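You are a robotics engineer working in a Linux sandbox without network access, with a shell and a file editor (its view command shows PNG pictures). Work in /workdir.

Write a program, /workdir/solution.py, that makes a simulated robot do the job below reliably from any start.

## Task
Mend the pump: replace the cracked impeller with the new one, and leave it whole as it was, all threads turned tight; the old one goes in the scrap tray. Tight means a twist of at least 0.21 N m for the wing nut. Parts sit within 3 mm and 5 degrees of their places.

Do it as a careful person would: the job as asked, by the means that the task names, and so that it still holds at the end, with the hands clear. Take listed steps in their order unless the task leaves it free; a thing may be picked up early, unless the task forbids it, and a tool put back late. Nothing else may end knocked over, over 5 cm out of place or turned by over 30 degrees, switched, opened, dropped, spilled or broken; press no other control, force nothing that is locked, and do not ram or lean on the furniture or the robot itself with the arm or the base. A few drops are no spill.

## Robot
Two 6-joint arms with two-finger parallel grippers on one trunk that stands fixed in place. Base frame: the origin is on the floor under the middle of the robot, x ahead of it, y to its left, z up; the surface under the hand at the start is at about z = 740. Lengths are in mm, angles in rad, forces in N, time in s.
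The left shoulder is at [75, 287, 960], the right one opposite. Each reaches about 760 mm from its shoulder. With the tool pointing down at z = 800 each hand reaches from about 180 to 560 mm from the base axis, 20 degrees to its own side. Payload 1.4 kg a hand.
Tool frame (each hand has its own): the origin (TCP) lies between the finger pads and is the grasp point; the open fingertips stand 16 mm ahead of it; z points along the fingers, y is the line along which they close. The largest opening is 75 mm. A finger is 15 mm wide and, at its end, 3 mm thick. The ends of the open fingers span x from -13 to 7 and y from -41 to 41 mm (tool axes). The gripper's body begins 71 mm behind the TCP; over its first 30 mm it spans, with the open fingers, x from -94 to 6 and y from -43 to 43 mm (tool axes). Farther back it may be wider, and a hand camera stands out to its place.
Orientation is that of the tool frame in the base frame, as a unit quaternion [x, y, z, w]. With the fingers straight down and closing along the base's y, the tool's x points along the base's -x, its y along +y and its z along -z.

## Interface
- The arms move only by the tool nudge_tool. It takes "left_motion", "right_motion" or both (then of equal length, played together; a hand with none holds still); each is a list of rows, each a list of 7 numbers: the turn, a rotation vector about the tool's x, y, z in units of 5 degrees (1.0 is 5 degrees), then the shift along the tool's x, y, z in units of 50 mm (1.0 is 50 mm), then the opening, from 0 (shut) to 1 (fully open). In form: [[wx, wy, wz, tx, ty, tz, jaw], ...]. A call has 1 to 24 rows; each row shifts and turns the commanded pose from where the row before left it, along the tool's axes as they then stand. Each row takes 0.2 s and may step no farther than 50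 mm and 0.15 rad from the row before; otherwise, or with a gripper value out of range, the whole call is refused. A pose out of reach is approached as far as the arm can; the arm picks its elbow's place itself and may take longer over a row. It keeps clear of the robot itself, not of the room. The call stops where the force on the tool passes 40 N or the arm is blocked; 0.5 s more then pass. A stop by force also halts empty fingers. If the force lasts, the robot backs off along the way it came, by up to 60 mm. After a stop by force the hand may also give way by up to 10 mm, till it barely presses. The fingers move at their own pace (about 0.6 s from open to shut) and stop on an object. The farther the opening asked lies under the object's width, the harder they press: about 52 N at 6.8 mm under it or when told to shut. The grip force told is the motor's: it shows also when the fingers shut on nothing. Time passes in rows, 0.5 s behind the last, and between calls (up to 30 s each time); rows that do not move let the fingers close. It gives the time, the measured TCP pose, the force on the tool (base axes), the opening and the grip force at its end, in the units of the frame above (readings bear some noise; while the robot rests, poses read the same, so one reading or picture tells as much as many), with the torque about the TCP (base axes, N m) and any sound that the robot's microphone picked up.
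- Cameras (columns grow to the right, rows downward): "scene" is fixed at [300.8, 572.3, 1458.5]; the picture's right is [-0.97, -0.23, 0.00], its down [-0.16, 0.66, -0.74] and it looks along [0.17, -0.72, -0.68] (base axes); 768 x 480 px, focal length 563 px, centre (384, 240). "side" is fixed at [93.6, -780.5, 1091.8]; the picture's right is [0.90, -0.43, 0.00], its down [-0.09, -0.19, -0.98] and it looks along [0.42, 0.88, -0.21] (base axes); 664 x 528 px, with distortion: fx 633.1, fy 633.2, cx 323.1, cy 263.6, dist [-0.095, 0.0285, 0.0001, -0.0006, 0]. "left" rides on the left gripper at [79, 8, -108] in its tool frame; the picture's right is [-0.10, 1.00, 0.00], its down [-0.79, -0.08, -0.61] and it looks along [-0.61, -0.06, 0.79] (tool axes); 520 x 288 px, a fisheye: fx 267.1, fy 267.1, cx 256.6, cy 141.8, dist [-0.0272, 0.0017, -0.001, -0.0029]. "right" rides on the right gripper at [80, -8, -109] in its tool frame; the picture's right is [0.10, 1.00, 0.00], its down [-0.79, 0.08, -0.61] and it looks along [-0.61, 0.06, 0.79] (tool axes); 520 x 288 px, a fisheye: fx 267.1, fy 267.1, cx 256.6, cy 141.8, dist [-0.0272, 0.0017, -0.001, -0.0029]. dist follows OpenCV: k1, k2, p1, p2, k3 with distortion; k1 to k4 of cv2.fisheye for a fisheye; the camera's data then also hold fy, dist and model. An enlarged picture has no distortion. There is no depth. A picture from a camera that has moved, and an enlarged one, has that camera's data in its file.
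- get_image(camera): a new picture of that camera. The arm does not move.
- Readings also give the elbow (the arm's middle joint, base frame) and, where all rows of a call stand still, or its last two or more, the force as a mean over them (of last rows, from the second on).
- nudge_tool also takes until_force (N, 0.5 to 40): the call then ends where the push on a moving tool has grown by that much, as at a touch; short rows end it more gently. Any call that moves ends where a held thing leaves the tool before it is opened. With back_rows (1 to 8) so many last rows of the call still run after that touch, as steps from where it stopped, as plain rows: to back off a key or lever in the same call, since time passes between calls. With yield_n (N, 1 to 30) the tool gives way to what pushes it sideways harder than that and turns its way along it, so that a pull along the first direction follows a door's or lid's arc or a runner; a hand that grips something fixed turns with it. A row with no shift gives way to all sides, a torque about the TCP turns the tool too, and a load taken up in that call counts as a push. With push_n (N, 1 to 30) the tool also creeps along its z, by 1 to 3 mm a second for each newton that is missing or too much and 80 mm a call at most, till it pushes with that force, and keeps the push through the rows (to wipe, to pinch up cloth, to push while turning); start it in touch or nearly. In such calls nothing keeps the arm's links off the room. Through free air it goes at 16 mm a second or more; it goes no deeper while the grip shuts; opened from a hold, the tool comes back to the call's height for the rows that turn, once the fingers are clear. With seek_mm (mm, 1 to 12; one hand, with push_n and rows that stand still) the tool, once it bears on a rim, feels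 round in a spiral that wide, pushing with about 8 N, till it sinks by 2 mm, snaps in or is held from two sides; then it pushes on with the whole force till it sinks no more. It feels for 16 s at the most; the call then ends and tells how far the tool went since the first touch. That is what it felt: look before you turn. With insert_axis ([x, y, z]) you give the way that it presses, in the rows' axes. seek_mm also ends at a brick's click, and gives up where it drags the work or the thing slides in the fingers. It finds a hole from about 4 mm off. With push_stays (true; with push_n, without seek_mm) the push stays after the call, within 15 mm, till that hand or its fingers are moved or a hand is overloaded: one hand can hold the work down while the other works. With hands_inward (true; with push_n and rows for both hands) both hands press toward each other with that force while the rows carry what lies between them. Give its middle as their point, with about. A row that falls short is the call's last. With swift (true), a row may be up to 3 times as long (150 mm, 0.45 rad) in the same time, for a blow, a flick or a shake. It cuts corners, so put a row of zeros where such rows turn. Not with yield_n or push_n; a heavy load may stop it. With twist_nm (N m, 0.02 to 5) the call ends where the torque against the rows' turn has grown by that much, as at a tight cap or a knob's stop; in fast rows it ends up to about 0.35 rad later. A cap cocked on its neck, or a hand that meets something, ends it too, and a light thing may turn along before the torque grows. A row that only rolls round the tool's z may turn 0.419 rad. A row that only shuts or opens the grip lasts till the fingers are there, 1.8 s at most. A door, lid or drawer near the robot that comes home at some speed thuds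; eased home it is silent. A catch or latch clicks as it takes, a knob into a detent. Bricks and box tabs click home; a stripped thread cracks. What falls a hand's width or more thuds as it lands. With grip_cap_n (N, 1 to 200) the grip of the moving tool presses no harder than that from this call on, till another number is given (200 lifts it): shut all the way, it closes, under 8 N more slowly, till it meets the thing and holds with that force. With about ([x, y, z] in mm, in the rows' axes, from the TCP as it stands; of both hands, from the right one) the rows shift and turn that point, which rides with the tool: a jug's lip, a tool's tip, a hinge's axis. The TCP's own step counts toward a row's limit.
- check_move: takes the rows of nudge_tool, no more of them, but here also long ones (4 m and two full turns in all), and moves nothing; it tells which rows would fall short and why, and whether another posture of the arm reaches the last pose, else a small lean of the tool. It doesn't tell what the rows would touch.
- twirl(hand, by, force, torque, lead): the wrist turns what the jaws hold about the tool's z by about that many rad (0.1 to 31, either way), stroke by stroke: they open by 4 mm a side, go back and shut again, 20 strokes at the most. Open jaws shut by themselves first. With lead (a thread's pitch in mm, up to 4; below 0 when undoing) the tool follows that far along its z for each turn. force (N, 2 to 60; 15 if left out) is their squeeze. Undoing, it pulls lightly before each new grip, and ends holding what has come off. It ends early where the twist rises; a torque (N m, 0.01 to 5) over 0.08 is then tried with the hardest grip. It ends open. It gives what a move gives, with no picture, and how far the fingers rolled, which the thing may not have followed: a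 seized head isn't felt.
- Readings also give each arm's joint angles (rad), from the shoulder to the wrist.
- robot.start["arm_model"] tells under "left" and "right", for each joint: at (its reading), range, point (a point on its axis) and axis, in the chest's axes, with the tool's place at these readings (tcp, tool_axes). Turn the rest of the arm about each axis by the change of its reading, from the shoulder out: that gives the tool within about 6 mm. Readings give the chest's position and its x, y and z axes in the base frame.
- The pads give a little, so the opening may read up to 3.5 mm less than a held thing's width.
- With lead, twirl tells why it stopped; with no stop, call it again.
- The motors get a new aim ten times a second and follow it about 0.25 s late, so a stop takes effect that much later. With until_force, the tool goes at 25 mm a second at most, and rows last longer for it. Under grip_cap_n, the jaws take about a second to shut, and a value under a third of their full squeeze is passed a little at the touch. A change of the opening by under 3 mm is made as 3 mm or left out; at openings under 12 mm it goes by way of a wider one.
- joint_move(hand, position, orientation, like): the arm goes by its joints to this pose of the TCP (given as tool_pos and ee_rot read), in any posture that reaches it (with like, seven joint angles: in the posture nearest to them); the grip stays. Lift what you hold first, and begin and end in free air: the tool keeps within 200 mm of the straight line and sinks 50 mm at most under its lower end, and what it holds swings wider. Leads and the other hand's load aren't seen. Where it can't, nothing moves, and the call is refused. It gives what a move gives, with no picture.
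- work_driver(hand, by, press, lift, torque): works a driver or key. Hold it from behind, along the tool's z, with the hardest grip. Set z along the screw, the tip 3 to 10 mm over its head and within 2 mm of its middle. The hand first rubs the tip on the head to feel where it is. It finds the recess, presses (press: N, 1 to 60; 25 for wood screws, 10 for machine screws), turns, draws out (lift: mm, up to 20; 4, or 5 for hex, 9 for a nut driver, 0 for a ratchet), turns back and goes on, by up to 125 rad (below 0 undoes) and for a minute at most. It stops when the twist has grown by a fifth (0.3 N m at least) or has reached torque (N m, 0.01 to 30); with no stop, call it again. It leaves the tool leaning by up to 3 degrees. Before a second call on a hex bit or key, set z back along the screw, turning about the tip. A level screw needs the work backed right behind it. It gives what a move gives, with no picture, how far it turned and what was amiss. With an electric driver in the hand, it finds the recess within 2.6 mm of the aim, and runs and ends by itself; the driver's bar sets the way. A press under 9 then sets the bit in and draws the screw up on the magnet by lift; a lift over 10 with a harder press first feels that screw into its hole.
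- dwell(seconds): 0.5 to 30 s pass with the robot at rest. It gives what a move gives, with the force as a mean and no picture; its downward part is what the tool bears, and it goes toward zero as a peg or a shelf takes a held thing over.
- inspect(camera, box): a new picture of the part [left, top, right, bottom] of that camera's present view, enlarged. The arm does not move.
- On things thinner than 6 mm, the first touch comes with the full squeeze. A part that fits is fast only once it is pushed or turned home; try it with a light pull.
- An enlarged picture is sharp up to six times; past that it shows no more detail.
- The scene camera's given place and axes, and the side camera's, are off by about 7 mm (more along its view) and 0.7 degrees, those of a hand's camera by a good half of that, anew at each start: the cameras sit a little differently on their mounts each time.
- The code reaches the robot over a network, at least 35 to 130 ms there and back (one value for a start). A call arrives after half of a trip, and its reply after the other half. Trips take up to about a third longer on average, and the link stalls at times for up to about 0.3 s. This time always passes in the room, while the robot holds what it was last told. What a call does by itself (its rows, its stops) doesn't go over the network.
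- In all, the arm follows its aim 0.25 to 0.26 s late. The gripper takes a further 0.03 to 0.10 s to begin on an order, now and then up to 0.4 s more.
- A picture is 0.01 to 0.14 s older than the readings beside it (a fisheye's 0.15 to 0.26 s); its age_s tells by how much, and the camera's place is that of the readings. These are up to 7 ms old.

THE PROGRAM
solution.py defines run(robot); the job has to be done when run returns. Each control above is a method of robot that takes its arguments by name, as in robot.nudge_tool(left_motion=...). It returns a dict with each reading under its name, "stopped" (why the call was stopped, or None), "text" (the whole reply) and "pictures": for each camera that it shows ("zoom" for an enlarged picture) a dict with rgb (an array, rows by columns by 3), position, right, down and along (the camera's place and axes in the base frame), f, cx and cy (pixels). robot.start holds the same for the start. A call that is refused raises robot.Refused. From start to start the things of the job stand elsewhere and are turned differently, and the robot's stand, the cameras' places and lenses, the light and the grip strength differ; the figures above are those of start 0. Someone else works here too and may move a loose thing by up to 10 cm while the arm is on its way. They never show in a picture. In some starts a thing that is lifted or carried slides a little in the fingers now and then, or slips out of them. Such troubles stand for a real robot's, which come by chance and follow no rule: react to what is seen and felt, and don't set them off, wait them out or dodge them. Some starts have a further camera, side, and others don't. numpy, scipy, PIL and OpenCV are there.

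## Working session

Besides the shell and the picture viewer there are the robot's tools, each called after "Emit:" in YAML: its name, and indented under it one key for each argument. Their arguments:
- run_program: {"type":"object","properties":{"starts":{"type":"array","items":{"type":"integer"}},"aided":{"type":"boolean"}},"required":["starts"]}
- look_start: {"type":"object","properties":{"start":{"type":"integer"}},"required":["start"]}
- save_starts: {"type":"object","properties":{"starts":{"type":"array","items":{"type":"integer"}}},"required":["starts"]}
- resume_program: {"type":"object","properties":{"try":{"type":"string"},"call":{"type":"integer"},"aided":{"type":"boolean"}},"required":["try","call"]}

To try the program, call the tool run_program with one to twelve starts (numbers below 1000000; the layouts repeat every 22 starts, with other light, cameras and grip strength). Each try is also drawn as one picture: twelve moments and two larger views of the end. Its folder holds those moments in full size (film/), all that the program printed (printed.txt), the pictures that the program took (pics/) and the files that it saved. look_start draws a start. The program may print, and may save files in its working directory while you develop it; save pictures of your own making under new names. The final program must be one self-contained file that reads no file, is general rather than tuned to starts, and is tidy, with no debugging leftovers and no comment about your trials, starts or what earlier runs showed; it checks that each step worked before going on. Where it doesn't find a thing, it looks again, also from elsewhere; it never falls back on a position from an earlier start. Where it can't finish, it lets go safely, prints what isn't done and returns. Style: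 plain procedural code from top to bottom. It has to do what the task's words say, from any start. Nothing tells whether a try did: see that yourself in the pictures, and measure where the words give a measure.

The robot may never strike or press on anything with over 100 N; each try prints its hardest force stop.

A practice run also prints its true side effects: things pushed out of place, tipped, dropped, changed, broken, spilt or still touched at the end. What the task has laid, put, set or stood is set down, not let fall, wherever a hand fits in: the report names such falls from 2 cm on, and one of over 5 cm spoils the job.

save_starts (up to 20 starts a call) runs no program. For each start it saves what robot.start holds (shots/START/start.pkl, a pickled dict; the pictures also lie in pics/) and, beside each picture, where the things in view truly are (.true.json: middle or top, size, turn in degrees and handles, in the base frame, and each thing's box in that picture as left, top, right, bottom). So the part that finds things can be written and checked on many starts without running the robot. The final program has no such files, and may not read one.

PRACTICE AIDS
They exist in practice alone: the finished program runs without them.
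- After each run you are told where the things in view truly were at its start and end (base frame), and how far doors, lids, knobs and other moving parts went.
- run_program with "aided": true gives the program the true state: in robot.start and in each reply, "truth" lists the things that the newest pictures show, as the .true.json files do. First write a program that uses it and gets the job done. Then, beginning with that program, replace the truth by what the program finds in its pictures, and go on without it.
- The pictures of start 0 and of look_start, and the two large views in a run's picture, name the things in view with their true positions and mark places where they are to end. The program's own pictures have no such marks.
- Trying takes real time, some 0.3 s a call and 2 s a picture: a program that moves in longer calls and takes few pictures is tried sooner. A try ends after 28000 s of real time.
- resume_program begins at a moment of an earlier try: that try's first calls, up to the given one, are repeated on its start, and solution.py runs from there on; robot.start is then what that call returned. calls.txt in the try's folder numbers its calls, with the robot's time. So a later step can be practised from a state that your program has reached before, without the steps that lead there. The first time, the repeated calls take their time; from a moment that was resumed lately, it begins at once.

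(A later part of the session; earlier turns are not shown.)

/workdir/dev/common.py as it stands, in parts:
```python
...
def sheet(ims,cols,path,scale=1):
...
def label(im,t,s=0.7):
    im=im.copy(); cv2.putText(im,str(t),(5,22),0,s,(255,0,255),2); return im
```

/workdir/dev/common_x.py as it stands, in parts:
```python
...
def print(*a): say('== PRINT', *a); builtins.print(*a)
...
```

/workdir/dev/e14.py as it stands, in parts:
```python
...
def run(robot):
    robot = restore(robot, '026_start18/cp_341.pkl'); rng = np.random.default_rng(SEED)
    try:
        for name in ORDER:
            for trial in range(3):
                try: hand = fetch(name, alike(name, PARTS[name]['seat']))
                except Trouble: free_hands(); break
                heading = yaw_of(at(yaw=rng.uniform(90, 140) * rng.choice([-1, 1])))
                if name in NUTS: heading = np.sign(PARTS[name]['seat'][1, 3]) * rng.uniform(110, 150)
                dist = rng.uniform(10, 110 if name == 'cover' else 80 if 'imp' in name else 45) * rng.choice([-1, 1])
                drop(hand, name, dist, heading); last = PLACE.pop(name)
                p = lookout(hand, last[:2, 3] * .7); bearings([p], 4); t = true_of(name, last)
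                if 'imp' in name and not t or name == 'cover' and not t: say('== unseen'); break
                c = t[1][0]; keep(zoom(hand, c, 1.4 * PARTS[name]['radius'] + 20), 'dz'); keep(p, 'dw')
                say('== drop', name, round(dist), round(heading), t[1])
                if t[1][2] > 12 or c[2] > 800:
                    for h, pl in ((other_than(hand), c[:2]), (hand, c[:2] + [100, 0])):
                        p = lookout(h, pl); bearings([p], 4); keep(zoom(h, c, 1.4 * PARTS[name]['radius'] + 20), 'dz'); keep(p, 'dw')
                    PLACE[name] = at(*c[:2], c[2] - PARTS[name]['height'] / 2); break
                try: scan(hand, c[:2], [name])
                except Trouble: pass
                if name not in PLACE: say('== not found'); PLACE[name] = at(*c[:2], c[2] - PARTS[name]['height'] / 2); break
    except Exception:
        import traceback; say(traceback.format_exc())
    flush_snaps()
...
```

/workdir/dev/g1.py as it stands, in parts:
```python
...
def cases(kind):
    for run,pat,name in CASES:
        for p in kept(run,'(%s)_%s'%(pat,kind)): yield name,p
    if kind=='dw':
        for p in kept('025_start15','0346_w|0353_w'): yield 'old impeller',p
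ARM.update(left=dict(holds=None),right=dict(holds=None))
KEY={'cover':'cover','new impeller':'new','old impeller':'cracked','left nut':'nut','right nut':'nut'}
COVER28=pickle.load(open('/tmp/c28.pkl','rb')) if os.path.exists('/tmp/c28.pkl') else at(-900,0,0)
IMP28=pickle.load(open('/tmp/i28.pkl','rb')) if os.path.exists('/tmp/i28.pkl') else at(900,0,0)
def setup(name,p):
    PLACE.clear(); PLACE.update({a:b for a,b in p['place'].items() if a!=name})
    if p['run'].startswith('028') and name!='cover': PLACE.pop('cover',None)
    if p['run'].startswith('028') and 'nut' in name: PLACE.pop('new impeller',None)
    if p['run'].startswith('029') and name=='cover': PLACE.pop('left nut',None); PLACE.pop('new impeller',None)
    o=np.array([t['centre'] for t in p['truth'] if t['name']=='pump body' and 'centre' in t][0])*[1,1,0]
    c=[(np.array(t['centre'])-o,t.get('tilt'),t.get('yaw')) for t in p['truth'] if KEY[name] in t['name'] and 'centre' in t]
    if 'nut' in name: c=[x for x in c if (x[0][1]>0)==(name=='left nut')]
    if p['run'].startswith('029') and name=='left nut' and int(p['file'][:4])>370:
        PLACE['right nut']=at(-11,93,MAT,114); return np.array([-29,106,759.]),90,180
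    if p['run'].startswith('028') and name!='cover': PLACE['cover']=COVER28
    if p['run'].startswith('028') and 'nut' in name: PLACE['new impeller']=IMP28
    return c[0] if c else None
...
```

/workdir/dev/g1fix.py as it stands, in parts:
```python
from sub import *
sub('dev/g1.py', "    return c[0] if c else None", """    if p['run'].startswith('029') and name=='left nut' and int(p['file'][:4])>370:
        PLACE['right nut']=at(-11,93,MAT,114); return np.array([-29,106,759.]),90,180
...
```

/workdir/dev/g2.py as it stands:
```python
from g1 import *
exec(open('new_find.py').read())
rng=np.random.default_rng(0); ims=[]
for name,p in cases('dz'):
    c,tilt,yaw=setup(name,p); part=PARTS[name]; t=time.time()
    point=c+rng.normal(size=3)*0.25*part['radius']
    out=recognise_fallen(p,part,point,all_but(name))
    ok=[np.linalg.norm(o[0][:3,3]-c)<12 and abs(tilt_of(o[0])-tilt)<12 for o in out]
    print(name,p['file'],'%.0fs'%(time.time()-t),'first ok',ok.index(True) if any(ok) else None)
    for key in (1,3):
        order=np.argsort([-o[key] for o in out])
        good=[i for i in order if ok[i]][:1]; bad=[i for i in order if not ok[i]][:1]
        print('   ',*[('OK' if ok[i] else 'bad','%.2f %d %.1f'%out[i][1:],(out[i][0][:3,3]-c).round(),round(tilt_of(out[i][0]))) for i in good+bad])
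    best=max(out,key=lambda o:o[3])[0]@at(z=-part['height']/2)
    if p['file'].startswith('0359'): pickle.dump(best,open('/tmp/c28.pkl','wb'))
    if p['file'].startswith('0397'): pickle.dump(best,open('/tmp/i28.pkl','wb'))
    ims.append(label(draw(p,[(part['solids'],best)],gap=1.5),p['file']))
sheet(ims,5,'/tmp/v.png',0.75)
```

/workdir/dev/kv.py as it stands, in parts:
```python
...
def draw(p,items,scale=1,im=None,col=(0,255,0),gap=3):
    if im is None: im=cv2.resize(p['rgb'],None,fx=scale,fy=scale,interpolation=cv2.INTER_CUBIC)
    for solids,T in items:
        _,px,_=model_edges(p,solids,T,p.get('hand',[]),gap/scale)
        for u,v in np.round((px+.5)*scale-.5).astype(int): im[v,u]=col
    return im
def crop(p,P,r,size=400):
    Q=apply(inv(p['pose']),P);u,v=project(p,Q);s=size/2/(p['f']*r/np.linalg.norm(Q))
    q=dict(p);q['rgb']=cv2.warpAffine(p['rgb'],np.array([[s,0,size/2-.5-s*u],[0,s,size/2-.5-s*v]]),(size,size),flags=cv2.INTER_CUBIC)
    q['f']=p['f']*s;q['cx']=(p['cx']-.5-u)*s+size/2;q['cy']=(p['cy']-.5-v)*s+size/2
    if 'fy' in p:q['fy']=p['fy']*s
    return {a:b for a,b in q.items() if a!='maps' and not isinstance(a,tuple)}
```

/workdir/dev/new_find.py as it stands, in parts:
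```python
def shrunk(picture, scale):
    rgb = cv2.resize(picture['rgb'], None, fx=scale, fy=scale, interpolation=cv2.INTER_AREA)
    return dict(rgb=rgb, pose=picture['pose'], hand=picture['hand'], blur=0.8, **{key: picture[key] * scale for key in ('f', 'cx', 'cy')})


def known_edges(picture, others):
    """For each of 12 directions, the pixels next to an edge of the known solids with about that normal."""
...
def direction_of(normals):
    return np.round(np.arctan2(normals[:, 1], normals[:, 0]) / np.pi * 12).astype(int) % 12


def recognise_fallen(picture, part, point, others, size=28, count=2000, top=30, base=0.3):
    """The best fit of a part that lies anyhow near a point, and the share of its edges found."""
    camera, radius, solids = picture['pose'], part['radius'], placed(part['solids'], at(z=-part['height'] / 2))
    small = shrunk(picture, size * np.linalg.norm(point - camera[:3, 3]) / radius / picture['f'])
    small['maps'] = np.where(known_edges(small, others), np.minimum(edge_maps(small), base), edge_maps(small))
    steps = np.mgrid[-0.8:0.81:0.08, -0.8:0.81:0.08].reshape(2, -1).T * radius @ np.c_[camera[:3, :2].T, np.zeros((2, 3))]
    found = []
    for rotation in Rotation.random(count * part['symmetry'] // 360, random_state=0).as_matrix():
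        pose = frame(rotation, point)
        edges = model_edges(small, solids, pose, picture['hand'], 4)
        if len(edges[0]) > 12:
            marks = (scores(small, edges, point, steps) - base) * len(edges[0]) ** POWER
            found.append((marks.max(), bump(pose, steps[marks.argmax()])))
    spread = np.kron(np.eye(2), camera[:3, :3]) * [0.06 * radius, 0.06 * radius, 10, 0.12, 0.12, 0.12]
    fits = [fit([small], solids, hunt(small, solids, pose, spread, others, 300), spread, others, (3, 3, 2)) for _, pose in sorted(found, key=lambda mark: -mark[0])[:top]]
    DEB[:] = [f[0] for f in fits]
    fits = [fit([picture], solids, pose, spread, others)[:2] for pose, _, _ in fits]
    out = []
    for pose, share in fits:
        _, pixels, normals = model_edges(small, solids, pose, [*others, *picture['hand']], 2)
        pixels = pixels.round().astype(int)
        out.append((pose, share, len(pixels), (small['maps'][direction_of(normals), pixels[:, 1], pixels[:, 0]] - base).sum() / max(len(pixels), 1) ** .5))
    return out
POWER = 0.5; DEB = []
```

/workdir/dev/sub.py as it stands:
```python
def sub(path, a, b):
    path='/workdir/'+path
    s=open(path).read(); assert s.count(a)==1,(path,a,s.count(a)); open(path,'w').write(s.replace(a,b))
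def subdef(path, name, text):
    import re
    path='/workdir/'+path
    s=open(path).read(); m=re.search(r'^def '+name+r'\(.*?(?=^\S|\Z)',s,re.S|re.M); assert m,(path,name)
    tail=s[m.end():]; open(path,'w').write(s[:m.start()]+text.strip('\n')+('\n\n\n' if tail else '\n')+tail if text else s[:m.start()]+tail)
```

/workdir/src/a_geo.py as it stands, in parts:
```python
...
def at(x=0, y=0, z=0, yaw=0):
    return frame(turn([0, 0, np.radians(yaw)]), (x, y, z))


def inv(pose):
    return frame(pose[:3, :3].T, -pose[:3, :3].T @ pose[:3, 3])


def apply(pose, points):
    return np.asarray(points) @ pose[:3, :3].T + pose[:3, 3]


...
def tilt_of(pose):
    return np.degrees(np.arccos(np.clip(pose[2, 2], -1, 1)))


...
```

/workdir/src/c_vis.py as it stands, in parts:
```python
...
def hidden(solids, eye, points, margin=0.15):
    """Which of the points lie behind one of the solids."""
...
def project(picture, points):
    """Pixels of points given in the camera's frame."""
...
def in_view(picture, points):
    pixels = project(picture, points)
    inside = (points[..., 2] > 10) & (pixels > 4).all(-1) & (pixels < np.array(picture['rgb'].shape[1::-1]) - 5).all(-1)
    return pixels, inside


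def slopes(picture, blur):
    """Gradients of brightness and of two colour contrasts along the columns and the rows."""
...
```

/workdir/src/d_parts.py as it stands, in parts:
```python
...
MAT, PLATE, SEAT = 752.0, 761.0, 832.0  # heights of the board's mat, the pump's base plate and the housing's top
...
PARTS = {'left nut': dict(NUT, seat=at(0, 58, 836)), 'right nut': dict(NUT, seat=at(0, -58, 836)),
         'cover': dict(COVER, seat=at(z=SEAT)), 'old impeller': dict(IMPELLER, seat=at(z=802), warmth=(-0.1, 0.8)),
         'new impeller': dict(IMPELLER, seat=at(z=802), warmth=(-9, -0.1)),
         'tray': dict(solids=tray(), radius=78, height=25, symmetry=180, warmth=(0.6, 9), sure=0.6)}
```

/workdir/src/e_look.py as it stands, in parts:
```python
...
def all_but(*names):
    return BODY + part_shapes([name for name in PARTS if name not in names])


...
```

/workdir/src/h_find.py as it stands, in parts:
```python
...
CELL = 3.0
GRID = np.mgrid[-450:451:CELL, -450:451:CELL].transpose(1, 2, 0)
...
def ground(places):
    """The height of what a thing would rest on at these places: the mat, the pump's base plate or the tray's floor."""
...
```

View /tmp/v.png

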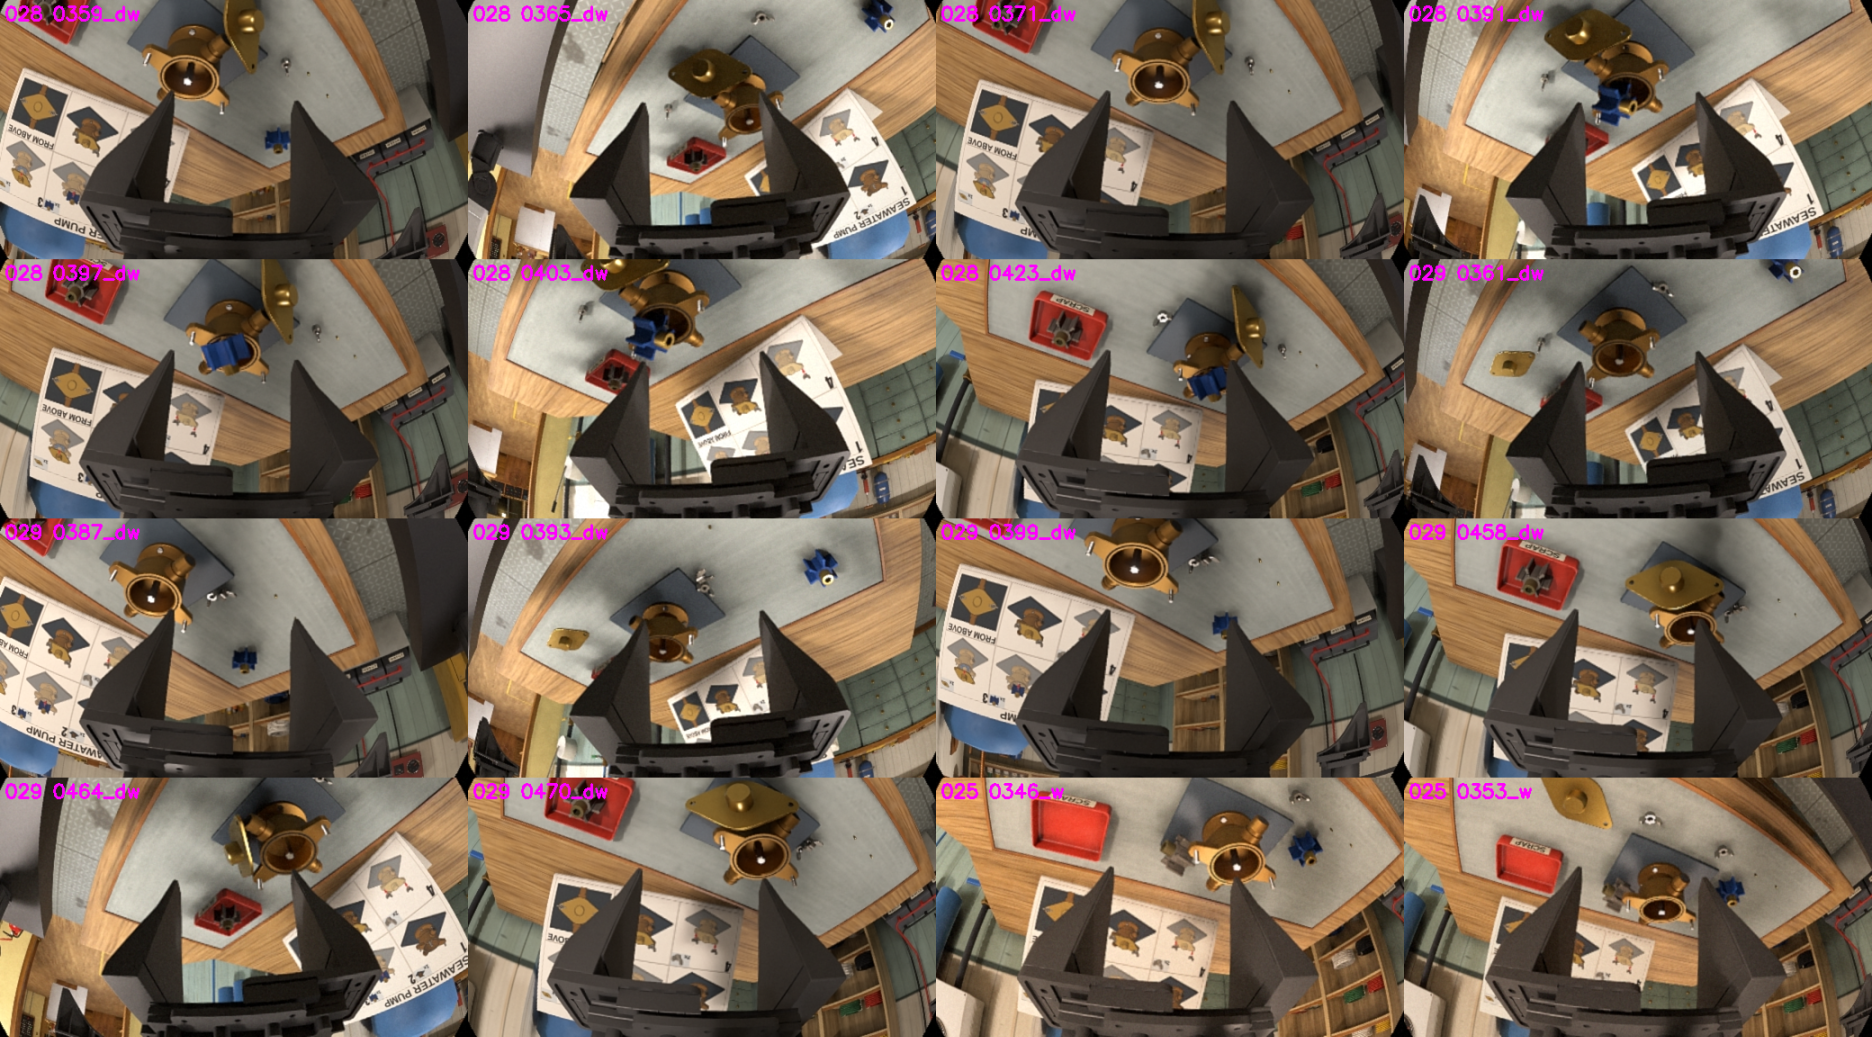

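```bash
cd /workdir/dev; grep -q "ARM.update" g1.py || sed -i "s/^KEY=/ARM.update(left=dict(holds=None),right=dict(holds=None))\nKEY=/" g1.py; rm -f /tmp/v.png; python3 g2.py 2>&1 | sed 's/array//g; s/  */ /g'
```

```text
cover 0359_dz 3s first ok None
 ('bad', '0.65 70 2.3', ([13., -9., -0.]), 114)
 ('bad', '0.40 64 2.4', ([-5., -5., 2.]), 116)
cover 0365_dz 3s first ok None
 ('bad', '0.91 80 1.6', ([ 16., -8., -10.]), 116)
 ('bad', '0.60 110 3.4', ([-65., -24., -41.]), 77)
cover 0371_dz 3s first ok 22
 ('OK', '0.86 112 1.7', ([-0., 1., -2.]), 64) ('bad', '0.58 74 2.3', ([ 14., -2., -20.]), 123)
 ('OK', '0.86 112 1.7', ([-0., 1., -2.]), 64) ('bad', '0.42 70 2.6', ([ 23., 6., -28.]), 122)
new impeller 0391_dz 4s first ok 1
 ('OK', '0.66 283 1.7', ([0., 1., 0.]), 57) ('bad', '0.51 240 0.7', ([ -6., -11., -8.]), 123)
 ('OK', '0.66 286 1.8', ([0., 1., 0.]), 57) ('bad', '0.47 275 2.0', ([19., -2., 17.]), 138)
new impeller 0397_dz 4s first ok 0
 ('OK', '0.66 219 2.8', ([-1., 0., 1.]), 56) ('bad', '0.59 180 2.1', ([-5., -9., -8.]), 129)
 ('OK', '0.66 219 2.8', ([-1., 0., 1.]), 56) ('bad', '0.40 192 2.8', ([ -2., -3., -14.]), 135)
new impeller 0403_dz 4s first ok 1
 ('OK', '0.69 291 2.1', ([1., 1., 0.]), 57) ('bad', '0.54 250 0.7', ([ -6., -10., -7.]), 124)
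 ('OK', '0.50 283 2.3', ([ 1., -1., -1.]), 57) ('bad', '0.34 203 2.0', ([ 9., -18., -8.]), 40)
right nut 0423_dz 4s first ok 0
 ('OK', '0.68 164 0.9', ([ 2., 0., -3.]), 1) ('bad', '0.31 150 -0.2', ([ 10., 4., -14.]), 14)
 ('OK', '0.58 168 1.2', ([ 5., 2., -7.]), 1) ('bad', '0.15 108 0.6', ([ 7., -1., 2.]), 99)
left nut 0361_dz 3s first ok 0
 ('OK', '0.53 161 0.7', ([ 1., -0., -2.]), 2) ('bad', '0.33 129 -0.1', ([ 5., -2., -7.]), 30)
 ('OK', '0.51 157 0.9', ([ 2., -1., -3.]), 2) ('bad', '0.19 94 0.3', ([ -7., -7., -10.]), 97)
left nut 0387_dz 4s first ok 26
 ('OK', '0.68 124 0.4', ([-0., 1., -2.]), 91) ('bad', '0.48 119 0.4', ([ 8., 10., -16.]), 89)
 ('OK', '0.68 124 0.4', ([-0., 1., -2.]), 91) ('bad', '0.31 161 1.4', ([ -7., 1., -10.]), 66)
left nut 0393_dz 3s first ok 1
 ('OK', '0.62 151 0.7', ([-2., 2., 3.]), 90) ('bad', '0.43 115 0.2', ([ 5., -7., -11.]), 72)
 ('OK', '0.62 151 0.7', ([-2., 2., 3.]), 90) ('bad', '0.23 162 0.4', ([-2., 3., -3.]), 63)
left nut 0399_dz 3s first ok 3
 ('OK', '0.75 124 0.5', ([-1., -0., -0.]), 91) ('bad', '0.30 108 -0.3', ([10., -3., -1.]), 61)
 ('OK', '0.75 124 0.5', ([-1., -0., -0.]), 91) ('bad', '0.24 150 0.7', ([-8., 0., -8.]), 61)
cover 0458_dz 3s first ok None
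 ('bad', '0.91 92 2.2', ([11., 13., -7.]), 108)
 ('bad', '0.44 76 2.9', ([ 6., 10., -15.]), 170)
cover 0464_dz 3s first ok 2
 ('OK', '0.24 77 1.1', ([3., 0., 4.]), 76) ('bad', '0.59 60 0.8', ([15., 25., 8.]), 94)
 ('OK', '0.23 66 1.4', ([ 6., 4., -4.]), 77) ('bad', '0.22 75 1.3', ([ -3., 8., -28.]), 79)
cover 0470_dz 3s first ok None
 ('bad', '0.89 85 1.9', ([11., 13., -5.]), 109)
 ('bad', '0.77 99 3.0', ([ 92., -13., 54.]), 135)
```

```bash
cd /workdir/dev; python3 - <<'EOF'
from sub import *
sub('dev/new_find.py', "for rotation in Rotation.random(count * part['symmetry'] // 360, random_state=0).as_matrix():", "rotations = Rotation.random(count * part['symmetry'] // 360, random_state=0).as_matrix()\n    for rotation in rotations[rotations[:, 2, 2] > -0.2]:")
sub('dev/new_find.py', "blur=0.8, **{key: picture[key] * scale for key in ('f', 'cx', 'cy')})", "blur=0.8, **{key: picture[key] * scale for key in ('f', 'cx', 'cy', 'fy') if key in picture}, **{key: picture[key] for key in ('model', 'dist') if key in picture})")
sub('dev/new_find.py', "(small['maps'][direction_of(normals), pixels[:, 1], pixels[:, 0]] - base).sum() / max(len(pixels), 1) ** .5))", "(share - 0.3) * len(pixels) ** 0.5))")
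EOF
cat > g2.py <<'EOF'
from g1 import *
exec(open('new_find.py').read())
args=eval('dict(%s)'%(sys.argv[1] if len(sys.argv)>1 else '')); POWER=args.pop('p',.5); verbose=args.pop('v',0)
rng=np.random.default_rng(args.pop('seed',0)); ims=[]; res=[]
L=list(cases('dz'))+[(n,crop(p,setup(n,p)[0],60,520)) for n,p in cases('dw') if 'old' in n]
t=time.time()
for name,p in L:
    c,tilt,yaw=setup(name,p); part=PARTS[name]
    point=c+rng.normal(size=3)*0.25*part['radius']
    if 'old' in name: p['blur']=2.5
    out=recognise_fallen(p,part,point,all_but(name),**args)
    ok=[np.linalg.norm(o[0][:3,3]-c)<12 and abs(tilt_of(o[0])-tilt)<12 for o in out]
    order=np.argsort([-o[3] for o in out])
    good=[i for i in order if ok[i]][:1]; bad=[i for i in order if not ok[i]][:1]
    res.append(f"{name[:3]}:{ok.index(True) if any(ok) else '-'}/{'%.1f'%out[good[0]][3] if good else '-'}/{'%.1f'%out[bad[0]][3] if bad else '-'}")
    if verbose: print(name,p['file'],*[('OK' if ok[i] else 'bad','%.2f %d %.1f'%out[i][1:],(out[i][0][:3,3]-c).round(),round(tilt_of(out[i][0]))) for i in good+bad])
    best=max(out,key=lambda o:o[3])[0]@at(z=-part['height']/2)
    if p['file'].startswith('0371') and good: pickle.dump(best,open('/tmp/c28.pkl','wb'))
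    if p['file'].startswith('0397') and good: pickle.dump(best,open('/tmp/i28.pkl','wb'))
    ims.append(label(draw(p,[(part['solids'],best)],gap=1.5),p['file']))
print(sys.argv[1:],'%.0fs'%((time.time()-t)/len(L)),*res)
sheet(ims,6,'/tmp/v.png',0.6)
EOF
(python3 g2.py "v=1,count=4000,top=50" | sed 's/array//g; s/  */ /g') & (python3 g2.py "count=4000,top=50,p=1,base=0.25";python3 g2.py "count=4000,top=50,size=20" ); wait;  python3 g2.py "count=4000,top=50,size=40" & python3 g2.py "count=4000,top=50,base=0.2"; wait
```

```text
cover 0359_dz ('OK', '0.84 97 5.3', ([-1., -0., 0.]), 64) ('bad', '0.48 72 1.5', ([ 9., -13., 8.]), 117)
cover 0365_dz ('OK', '0.83 140 6.3', ([-1., -1., -1.]), 65) ('bad', '0.95 80 5.8', ([ 16., -8., -10.]), 116)
cover 0371_dz ('OK', '0.86 112 5.9', ([-0., 1., -2.]), 64) ('bad', '0.66 55 2.7', ([ 35., -14., -50.]), 94)
new impeller 0391_dz ('OK', '0.68 284 6.5', ([0., 1., 0.]), 57) ('bad', '0.40 183 1.3', ([ 9., -18., -9.]), 42)
new impeller 0397_dz ('OK', '0.66 219 5.3', ([-1., 0., 1.]), 56) ('bad', '0.44 224 2.0', ([-6., 1., -4.]), 103)
new impeller 0403_dz ('OK', '0.69 291 6.7', ([1., 1., 0.]), 57) ('bad', '0.39 188 1.3', ([ 11., -20., -10.]), 41)
right nut 0423_dz ('OK', '0.71 169 5.4', ([ 1., -0., -1.]), 1) ('bad', '0.51 164 2.6', ([ 7., 3., -10.]), 1)
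left nut 0361_dz ('OK', '0.61 162 3.9', ([ 0., 0., -0.]), 1) ('bad', '0.36 148 0.7', ([ 4., -2., -6.]), 12)
left nut 0387_dz ('OK', '0.68 124 4.3', ([-0., 1., -2.]), 91) ('bad', '0.48 119 1.9', ([ 8., 10., -16.]), 89)
left nut 0393_dz ('OK', '0.66 150 4.4', ([-1., 1., 0.]), 90) ('bad', '0.43 115 1.4', ([ 5., -7., -11.]), 72)
left nut 0399_dz ('OK', '0.75 124 5.0', ([-1., -0., -0.]), 91) ('bad', '0.30 118 -0.0', ([ 1., -10., 3.]), 59)
cover 0458_dz ('OK', '0.74 152 5.4', ([-0., 0., -2.]), 71) ('bad', '0.89 92 5.7', ([12., 13., -7.]), 108)
cover 0464_dz ('OK', '0.35 80 0.5', ([-0., -1., -0.]), 71) ('bad', '0.59 60 2.2', ([15., 25., 8.]), 94)
cover 0470_dz ('OK', '0.80 138 5.9', ([-1., -0., 1.]), 71) ('bad', '0.89 85 5.4', ([11., 13., -5.]), 109)Traceback (most recent call last):
  File "/workdir/dev/g2.py", line 11, in <module>
    out=recognise_fallen(p,part,point,all_but(name),**args)
  File "<string>", line 29, in recognise_fallen
  File "<string>", line 121, in model_edges
  File "<string>", line 39, in hidden
KeyError: 'filled'
Traceback (most recent call last):
  File "/workdir/dev/g2.py", line 11, in <module>
    out=recognise_fallen(p,part,point,all_but(name),**args)
  File "<string>", line 29, in recognise_fallen
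  File "<string>", line 121, in model_edges
  File "<string>", line 39, in hidden
KeyError: 'filled'
Traceback (most recent call last):
  File "/workdir/dev/g2.py", line 11, in <module>
    out=recognise_fallen(p,part,point,all_but(name),**args)
  File "<string>", line 29, in recognise_fallen
  File "<string>", line 121, in model_edges
  File "<string>", line 39, in hidden
KeyError: 'filled'
Traceback (most recent call last):
  File "/workdir/dev/g2.py", line 11, in <module>
    out=recognise_fallen(p,part,point,all_but(name),**args)
  File "<string>", line 29, in recognise_fallen
  File "<string>", line 121, in model_edges
  File "<string>", line 39, in hidden
KeyError: 'filled'
Traceback (most recent call last):
  File "/workdir/dev/g2.py", line 11, in <module>
    out=recognise_fallen(p,part,point,all_but(name),**args)
  File "<string>", line 29, in recognise_fallen
  File "<string>", line 121, in model_edges
  File "<string>", line 39, in hidden
KeyError: 'filled'
```

```bash
cd /workdir/dev; python3 - <<'EOF'
from sub import *
sub('dev/g1.py', "def setup(name,p):\n", "def setup(name,p):\n    p['hand']=[dict(b,filled=True) for b in p['hand']]\n")
EOF
cat > new_clues.py <<'EOF'
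def clues(picture, part, others, board):
    """Points near which a picture shows edges that nothing known accounts for, the clearest first."""
    eye = picture['pose'][:3, 3]
    points = np.dstack([GRID, np.full(GRID.shape[:2], MAT + part['height'] / 2)])
    pixels, shown = in_view(picture, apply(inv(picture['pose']), points))
    shown &= board
    shown[shown] = ~hidden(picture['hand'], eye, points[shown], -3)
    strength = np.sqrt(sum((layer ** 2).sum(2) for layer in slopes(picture, 1.0)))
    strange = np.clip((strength - LO) / HI, 0, 1) * ~known_edges(picture, others).any(0)
    strange = cv2.remap(cv2.GaussianBlur(strange.astype(np.float32), (0, 0), 1.5), pixels.astype(np.float32), None, cv2.INTER_LINEAR) * shown
    heat = cv2.GaussianBlur(strange, (0, 0), 0.6 * part['radius'] / CELL)
    peaks = (heat == ndimage.maximum_filter(heat, int(1.4 * part['radius'] / CELL))) & (heat > 0.01)
    DEB[:] = [strange, heat]
    return points[peaks][np.argsort(-heat[peaks])], np.sort(heat[peaks])[::-1]
LO, HI = 0.3, 0.3
EOF
cat > g3.py <<'EOF'
from g1 import *
exec(open('new_find.py').read()); exec(open('new_clues.py').read())
ims=[]
for name,p in cases('dw'):
    c,tilt,yaw=setup(name,p); part=PARTS[name]; eye=p['pose'][:3,3]
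    bare=cv2.imread(sorted(glob.glob('/workdir/runs/%s/bare*.png'%('026_start18' if p['run'][:3]!='025' else '025_start15')))[0],0)>0
    board=cv2.fillConvexPoly(np.zeros(bare.shape,np.uint8),cv2.convexHull(cv2.findNonZero(np.uint8(bare))),1)>0
    pts,h=clues(p,part,all_but(name),board)
    u=(pts-eye)/np.linalg.norm(pts-eye,axis=1)[:,None]; d=np.linalg.norm(np.cross(u,c-eye),axis=1)/part['radius']
    print(name,p['file'],'rank',np.flatnonzero(d<.8)[:1],'d %.2f'%d.min(),h[:7].round(2))
    im=p['rgb'].copy()
    for i,q in enumerate(pts[:6]): x,y=project(p,apply(inv(p['pose']),q)).astype(int); cv2.putText(im,str(i),(int(x)-5,int(y)+5),0,.6,(0,255,0) if d[i]<.8 else (255,0,255),2)
    ims.append(im)
sheet(ims,4,'/tmp/v.png',0.85)
EOF
python3 g2.py "count=4000,top=50,v=1" | tail -3 | sed 's/array//g; s/  */ /g' ; python3 g3.py
```

```text
old impeller 0346_w ('OK', '0.13 251 -2.7', ([ 3., 2., -6.]), 91) ('bad', '0.11 135 -2.2', ([ 20., 18., -11.]), 54)
old impeller 0353_w ('OK', '0.07 149 -2.8', ([8., 8., 3.]), 91) ('bad', '0.30 189 0.0', ([17., 13., 25.]), 35)
['count=4000,top=50,v=1'] 5s cov:20/5.3/1.5 cov:37/6.3/5.8 cov:11/5.9/2.7 new:1/6.5/1.3 new:0/5.3/2.0 new:3/6.7/1.3 rig:0/5.4/2.6 lef:0/3.9/0.7 lef:36/4.3/1.9 lef:1/4.4/1.4 lef:4/5.0/-0.0 cov:12/5.4/5.7 cov:0/0.5/2.2 cov:18/5.9/5.4 old:9/-2.7/-2.2 old:26/-2.8/0.0
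cover 0359_dw rank [2] d 0.25 [0.16 0.13 0.12 0.11]
cover 0365_dw rank [1] d 0.23 [0.22 0.14 0.13]
cover 0371_dw rank [2] d 0.16 [0.16 0.16 0.13 0.1 ]
new impeller 0391_dw rank [2] d 0.38 [0.55 0.4  0.39 0.36 0.31 0.3  0.3 ]
new impeller 0397_dw rank [5] d 0.54 [0.47 0.39 0.38 0.37 0.36 0.32 0.31]
new impeller 0403_dw rank [2] d 0.35 [0.55 0.55 0.43 0.4  0.36 0.29 0.09]
right nut 0423_dw rank [5] d 0.22 [0.66 0.65 0.64 0.63 0.55 0.42 0.39]
left nut 0361_dw rank [10] d 0.21 [0.65 0.34 0.28 0.27 0.27 0.26 0.25]
left nut 0387_dw rank [5] d 0.25 [0.61 0.6  0.57 0.5  0.48 0.4  0.34]
left nut 0393_dw rank [4] d 0.25 [0.73 0.4  0.35 0.33 0.33 0.32 0.14]
left nut 0399_dw rank [6] d 0.27 [0.63 0.44 0.42 0.4  0.38 0.35 0.34]
cover 0458_dw rank [2] d 0.28 [0.22 0.21 0.11 0.1 ]
cover 0464_dw rank [1] d 0.16 [0.2  0.18 0.14 0.07 0.05]
cover 0470_dw rank [2] d 0.75 [0.19 0.17 0.11 0.06]
old impeller 0346_w rank [8] d 0.64 [0.5  0.5  0.43 0.38 0.37 0.34 0.33]
old impeller 0353_w rank [] d 1.13 [0.5  0.5  0.42 0.42 0.4  0.38 0.13]
```

View /tmp/v.png

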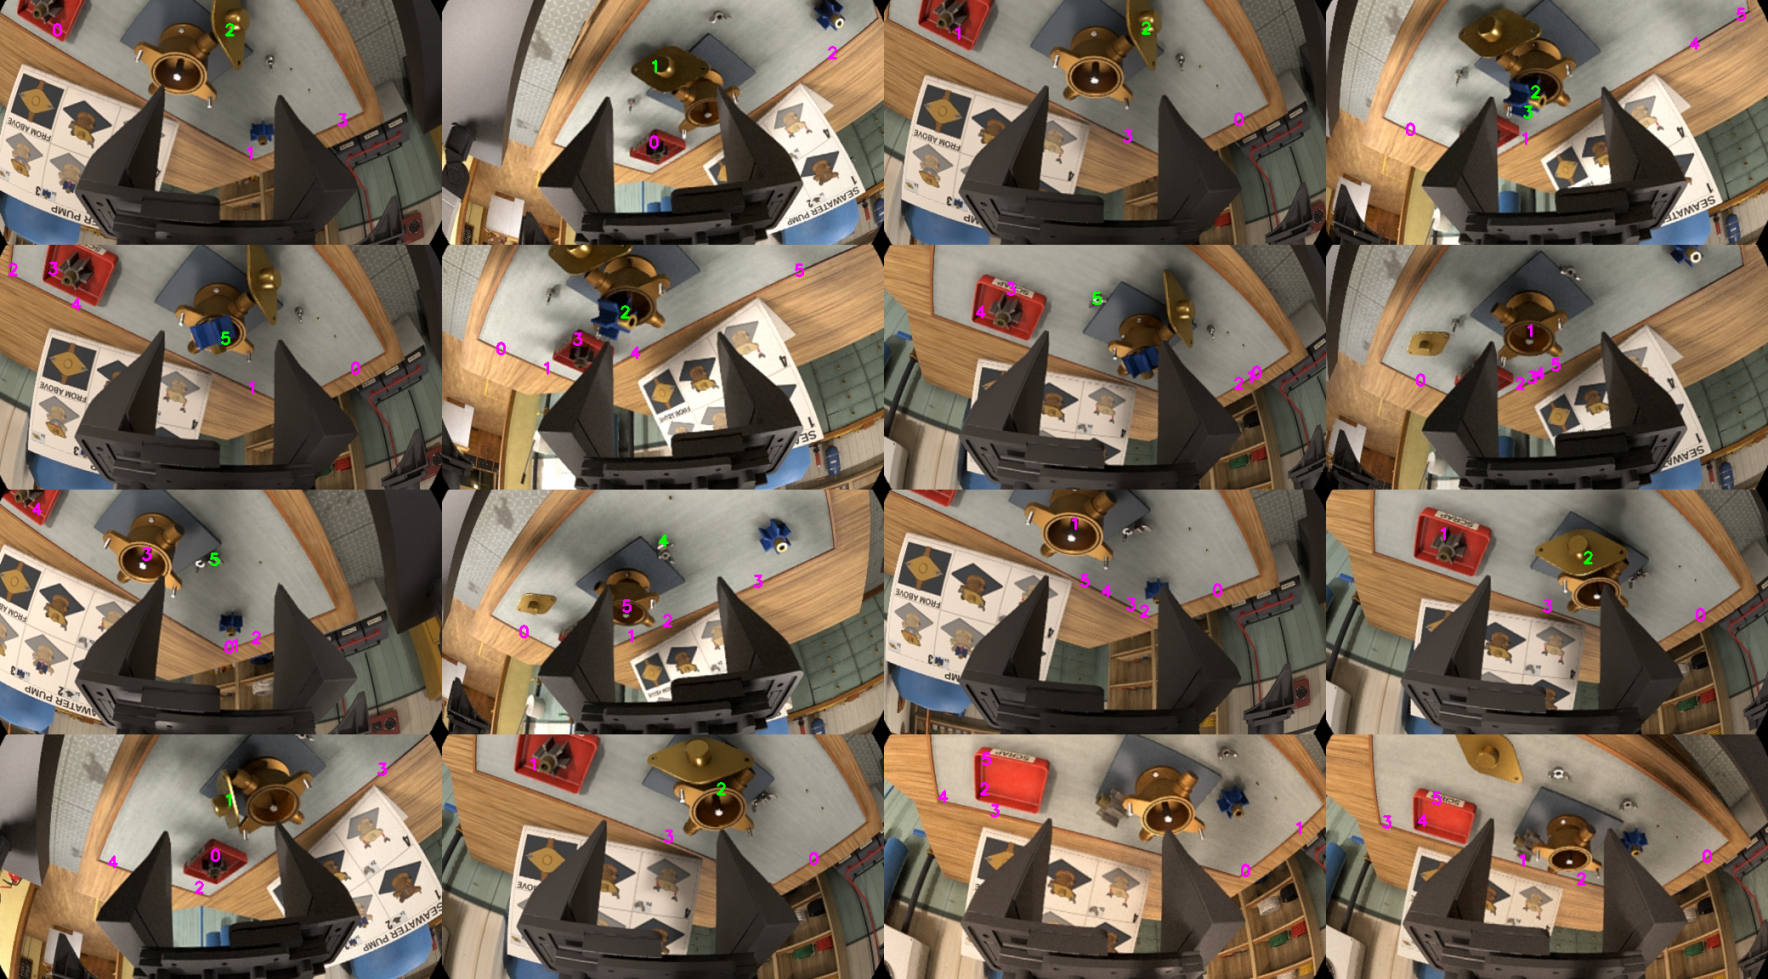

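```bash
cd /workdir/dev; cat > new_clues.py <<'EOF'
def clues(picture, part, others, board, last):
    """Points near which a picture shows edges that nothing known accounts for, the clearest first."""
    eye, points = picture['pose'][:3, 3], np.dstack([GRID, ground(GRID) + 1])
    pixels, shown = in_view(picture, apply(inv(picture['pose']), points))
    shown &= board
    shown[shown] = ~hidden(picture['hand'], eye, points[shown], -3)
    weights = shown / (1 + ((GRID - last) ** 2).sum(2) / 200 ** 2)
    weights[shown] *= 1 - 0.6 * hidden(others, eye, points[shown])
    strength = np.sqrt(sum((layer ** 2).sum(2) for layer in slopes(picture, 1.0)))
    strange = np.clip((strength - LO) / HI, 0, 1) * ~known_edges(picture, others).any(0)
    strange = cv2.remap(cv2.GaussianBlur(strange.astype(np.float32), (0, 0), 1.5), pixels.astype(np.float32), None, cv2.INTER_LINEAR)
    heat = cv2.GaussianBlur(strange * weights, (0, 0), 0.5 * part['radius'] / CELL)
    peaks = (heat == ndimage.maximum_filter(heat, int(1.4 * part['radius'] / CELL))) & (heat > 0.02)
    found = []
    for point in points[peaks][np.argsort(-heat[peaks])][:12]:
        back = np.linspace(point, eye, 60)
        found.append(back[np.argmin(hidden(others, eye, back, -0.3 * part['radius']) | (back[:, 2] < point[2] + 0.6 * part['radius']))])
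    return np.array(found), np.sort(heat[peaks])[::-1]
LO, HI = 0.15, 0.25
EOF
cat > g3.py <<'EOF'
from g1 import *
exec(open('new_find.py').read()); exec(open('new_clues.py').read())
ims=[]
for name,p in cases('dw'):
    c,tilt,yaw=setup(name,p); part=PARTS[name]; eye=p['pose'][:3,3]
    bare=cv2.imread(sorted(glob.glob('/workdir/runs/%s/bare*.png'%('026_start18' if p['run'][:3]!='025' else '025_start15')))[0],0)>0
    board=cv2.fillConvexPoly(np.zeros(bare.shape,np.uint8),cv2.convexHull(cv2.findNonZero(np.uint8(bare))),1)>0
    board=ndimage.binary_erosion(board,iterations=3)
    pts,h=clues(p,part,all_but(name),board,c[:2]+[40,-30])
    u=(pts-eye)/np.linalg.norm(pts-eye,axis=1)[:,None]; d=np.linalg.norm(np.cross(u,c-eye),axis=1)/part['radius']
    print(name,p['file'],'rank',np.flatnonzero(d<.8)[:1],'d %.2f'%d.min(),'depth %.0f'%(u[d.argmin()]@(pts[d.argmin()]-c)),h[:7].round(2))
    im=p['rgb'].copy()
    for i,q in enumerate(pts[:6]): x,y=project(p,apply(inv(p['pose']),q)).astype(int); cv2.putText(im,str(i),(int(x)-5,int(y)+5),0,.6,(0,255,0) if d[i]<.8 else (255,0,255),2)
    ims.append(im)
sheet(ims,4,'/tmp/v.png',0.85)
EOF
python3 g3.py; python3 - <<'EOF'
import cv2,glob,numpy as np
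for r in ('026_start18','025_start15'):
    b=cv2.imread(sorted(glob.glob(f'/workdir/runs/{r}/bare*.png'))[0],0)>0; i,j=np.nonzero(b); print(i.min()*3-450,i.max()*3-450,j.min()*3-450,j.max()*3-450)
EOF
```

```text
cover 0359_dw rank [0] d 0.09 depth -5 [0.2  0.09]
cover 0365_dw rank [0] d 0.27 depth -10 [0.26 0.1  0.02]
cover 0371_dw rank [0] d 0.08 depth -7 [0.22 0.09]
new impeller 0391_dw rank [0] d 0.29 depth -3 [0.41 0.2  0.2  0.17 0.16 0.1  0.05]
new impeller 0397_dw rank [4] d 0.51 depth -13 [0.22 0.18 0.17 0.16 0.14 0.11 0.11]
new impeller 0403_dw rank [0] d 0.28 depth 5 [0.32 0.24 0.24 0.23 0.18 0.1  0.03]
right nut 0423_dw rank [0] d 0.29 depth -7 [0.6  0.35 0.35 0.35 0.33 0.32 0.31]
left nut 0361_dw rank [0] d 0.32 depth -4 [0.4  0.18 0.16 0.12 0.11 0.1  0.09]
left nut 0387_dw rank [0] d 0.23 depth -15 [0.62 0.26 0.26 0.2  0.19 0.17 0.17]
left nut 0393_dw rank [0] d 0.24 depth -8 [0.59 0.14 0.13 0.11 0.11 0.11 0.1 ]
left nut 0399_dw rank [0] d 0.22 depth -14 [0.57 0.26 0.18 0.18 0.15 0.14 0.13]
cover 0458_dw rank [0] d 0.19 depth -14 [0.14 0.14 0.07]
cover 0464_dw rank [0] d 0.13 depth -7 [0.26 0.16]
cover 0470_dw rank [0] d 0.36 depth -3 [0.14 0.13 0.07]
old impeller 0346_w rank [0] d 0.53 depth 33 [0.47 0.33 0.3  0.27 0.2  0.13 0.12]
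old impeller 0353_w rank [0] d 0.39 depth 33 [0.57 0.41 0.31 0.27 0.19 0.1  0.07]
-159 156 -387 387
-162 156 -387 387<string>:35: RuntimeWarning: invalid value encountered in divide
```

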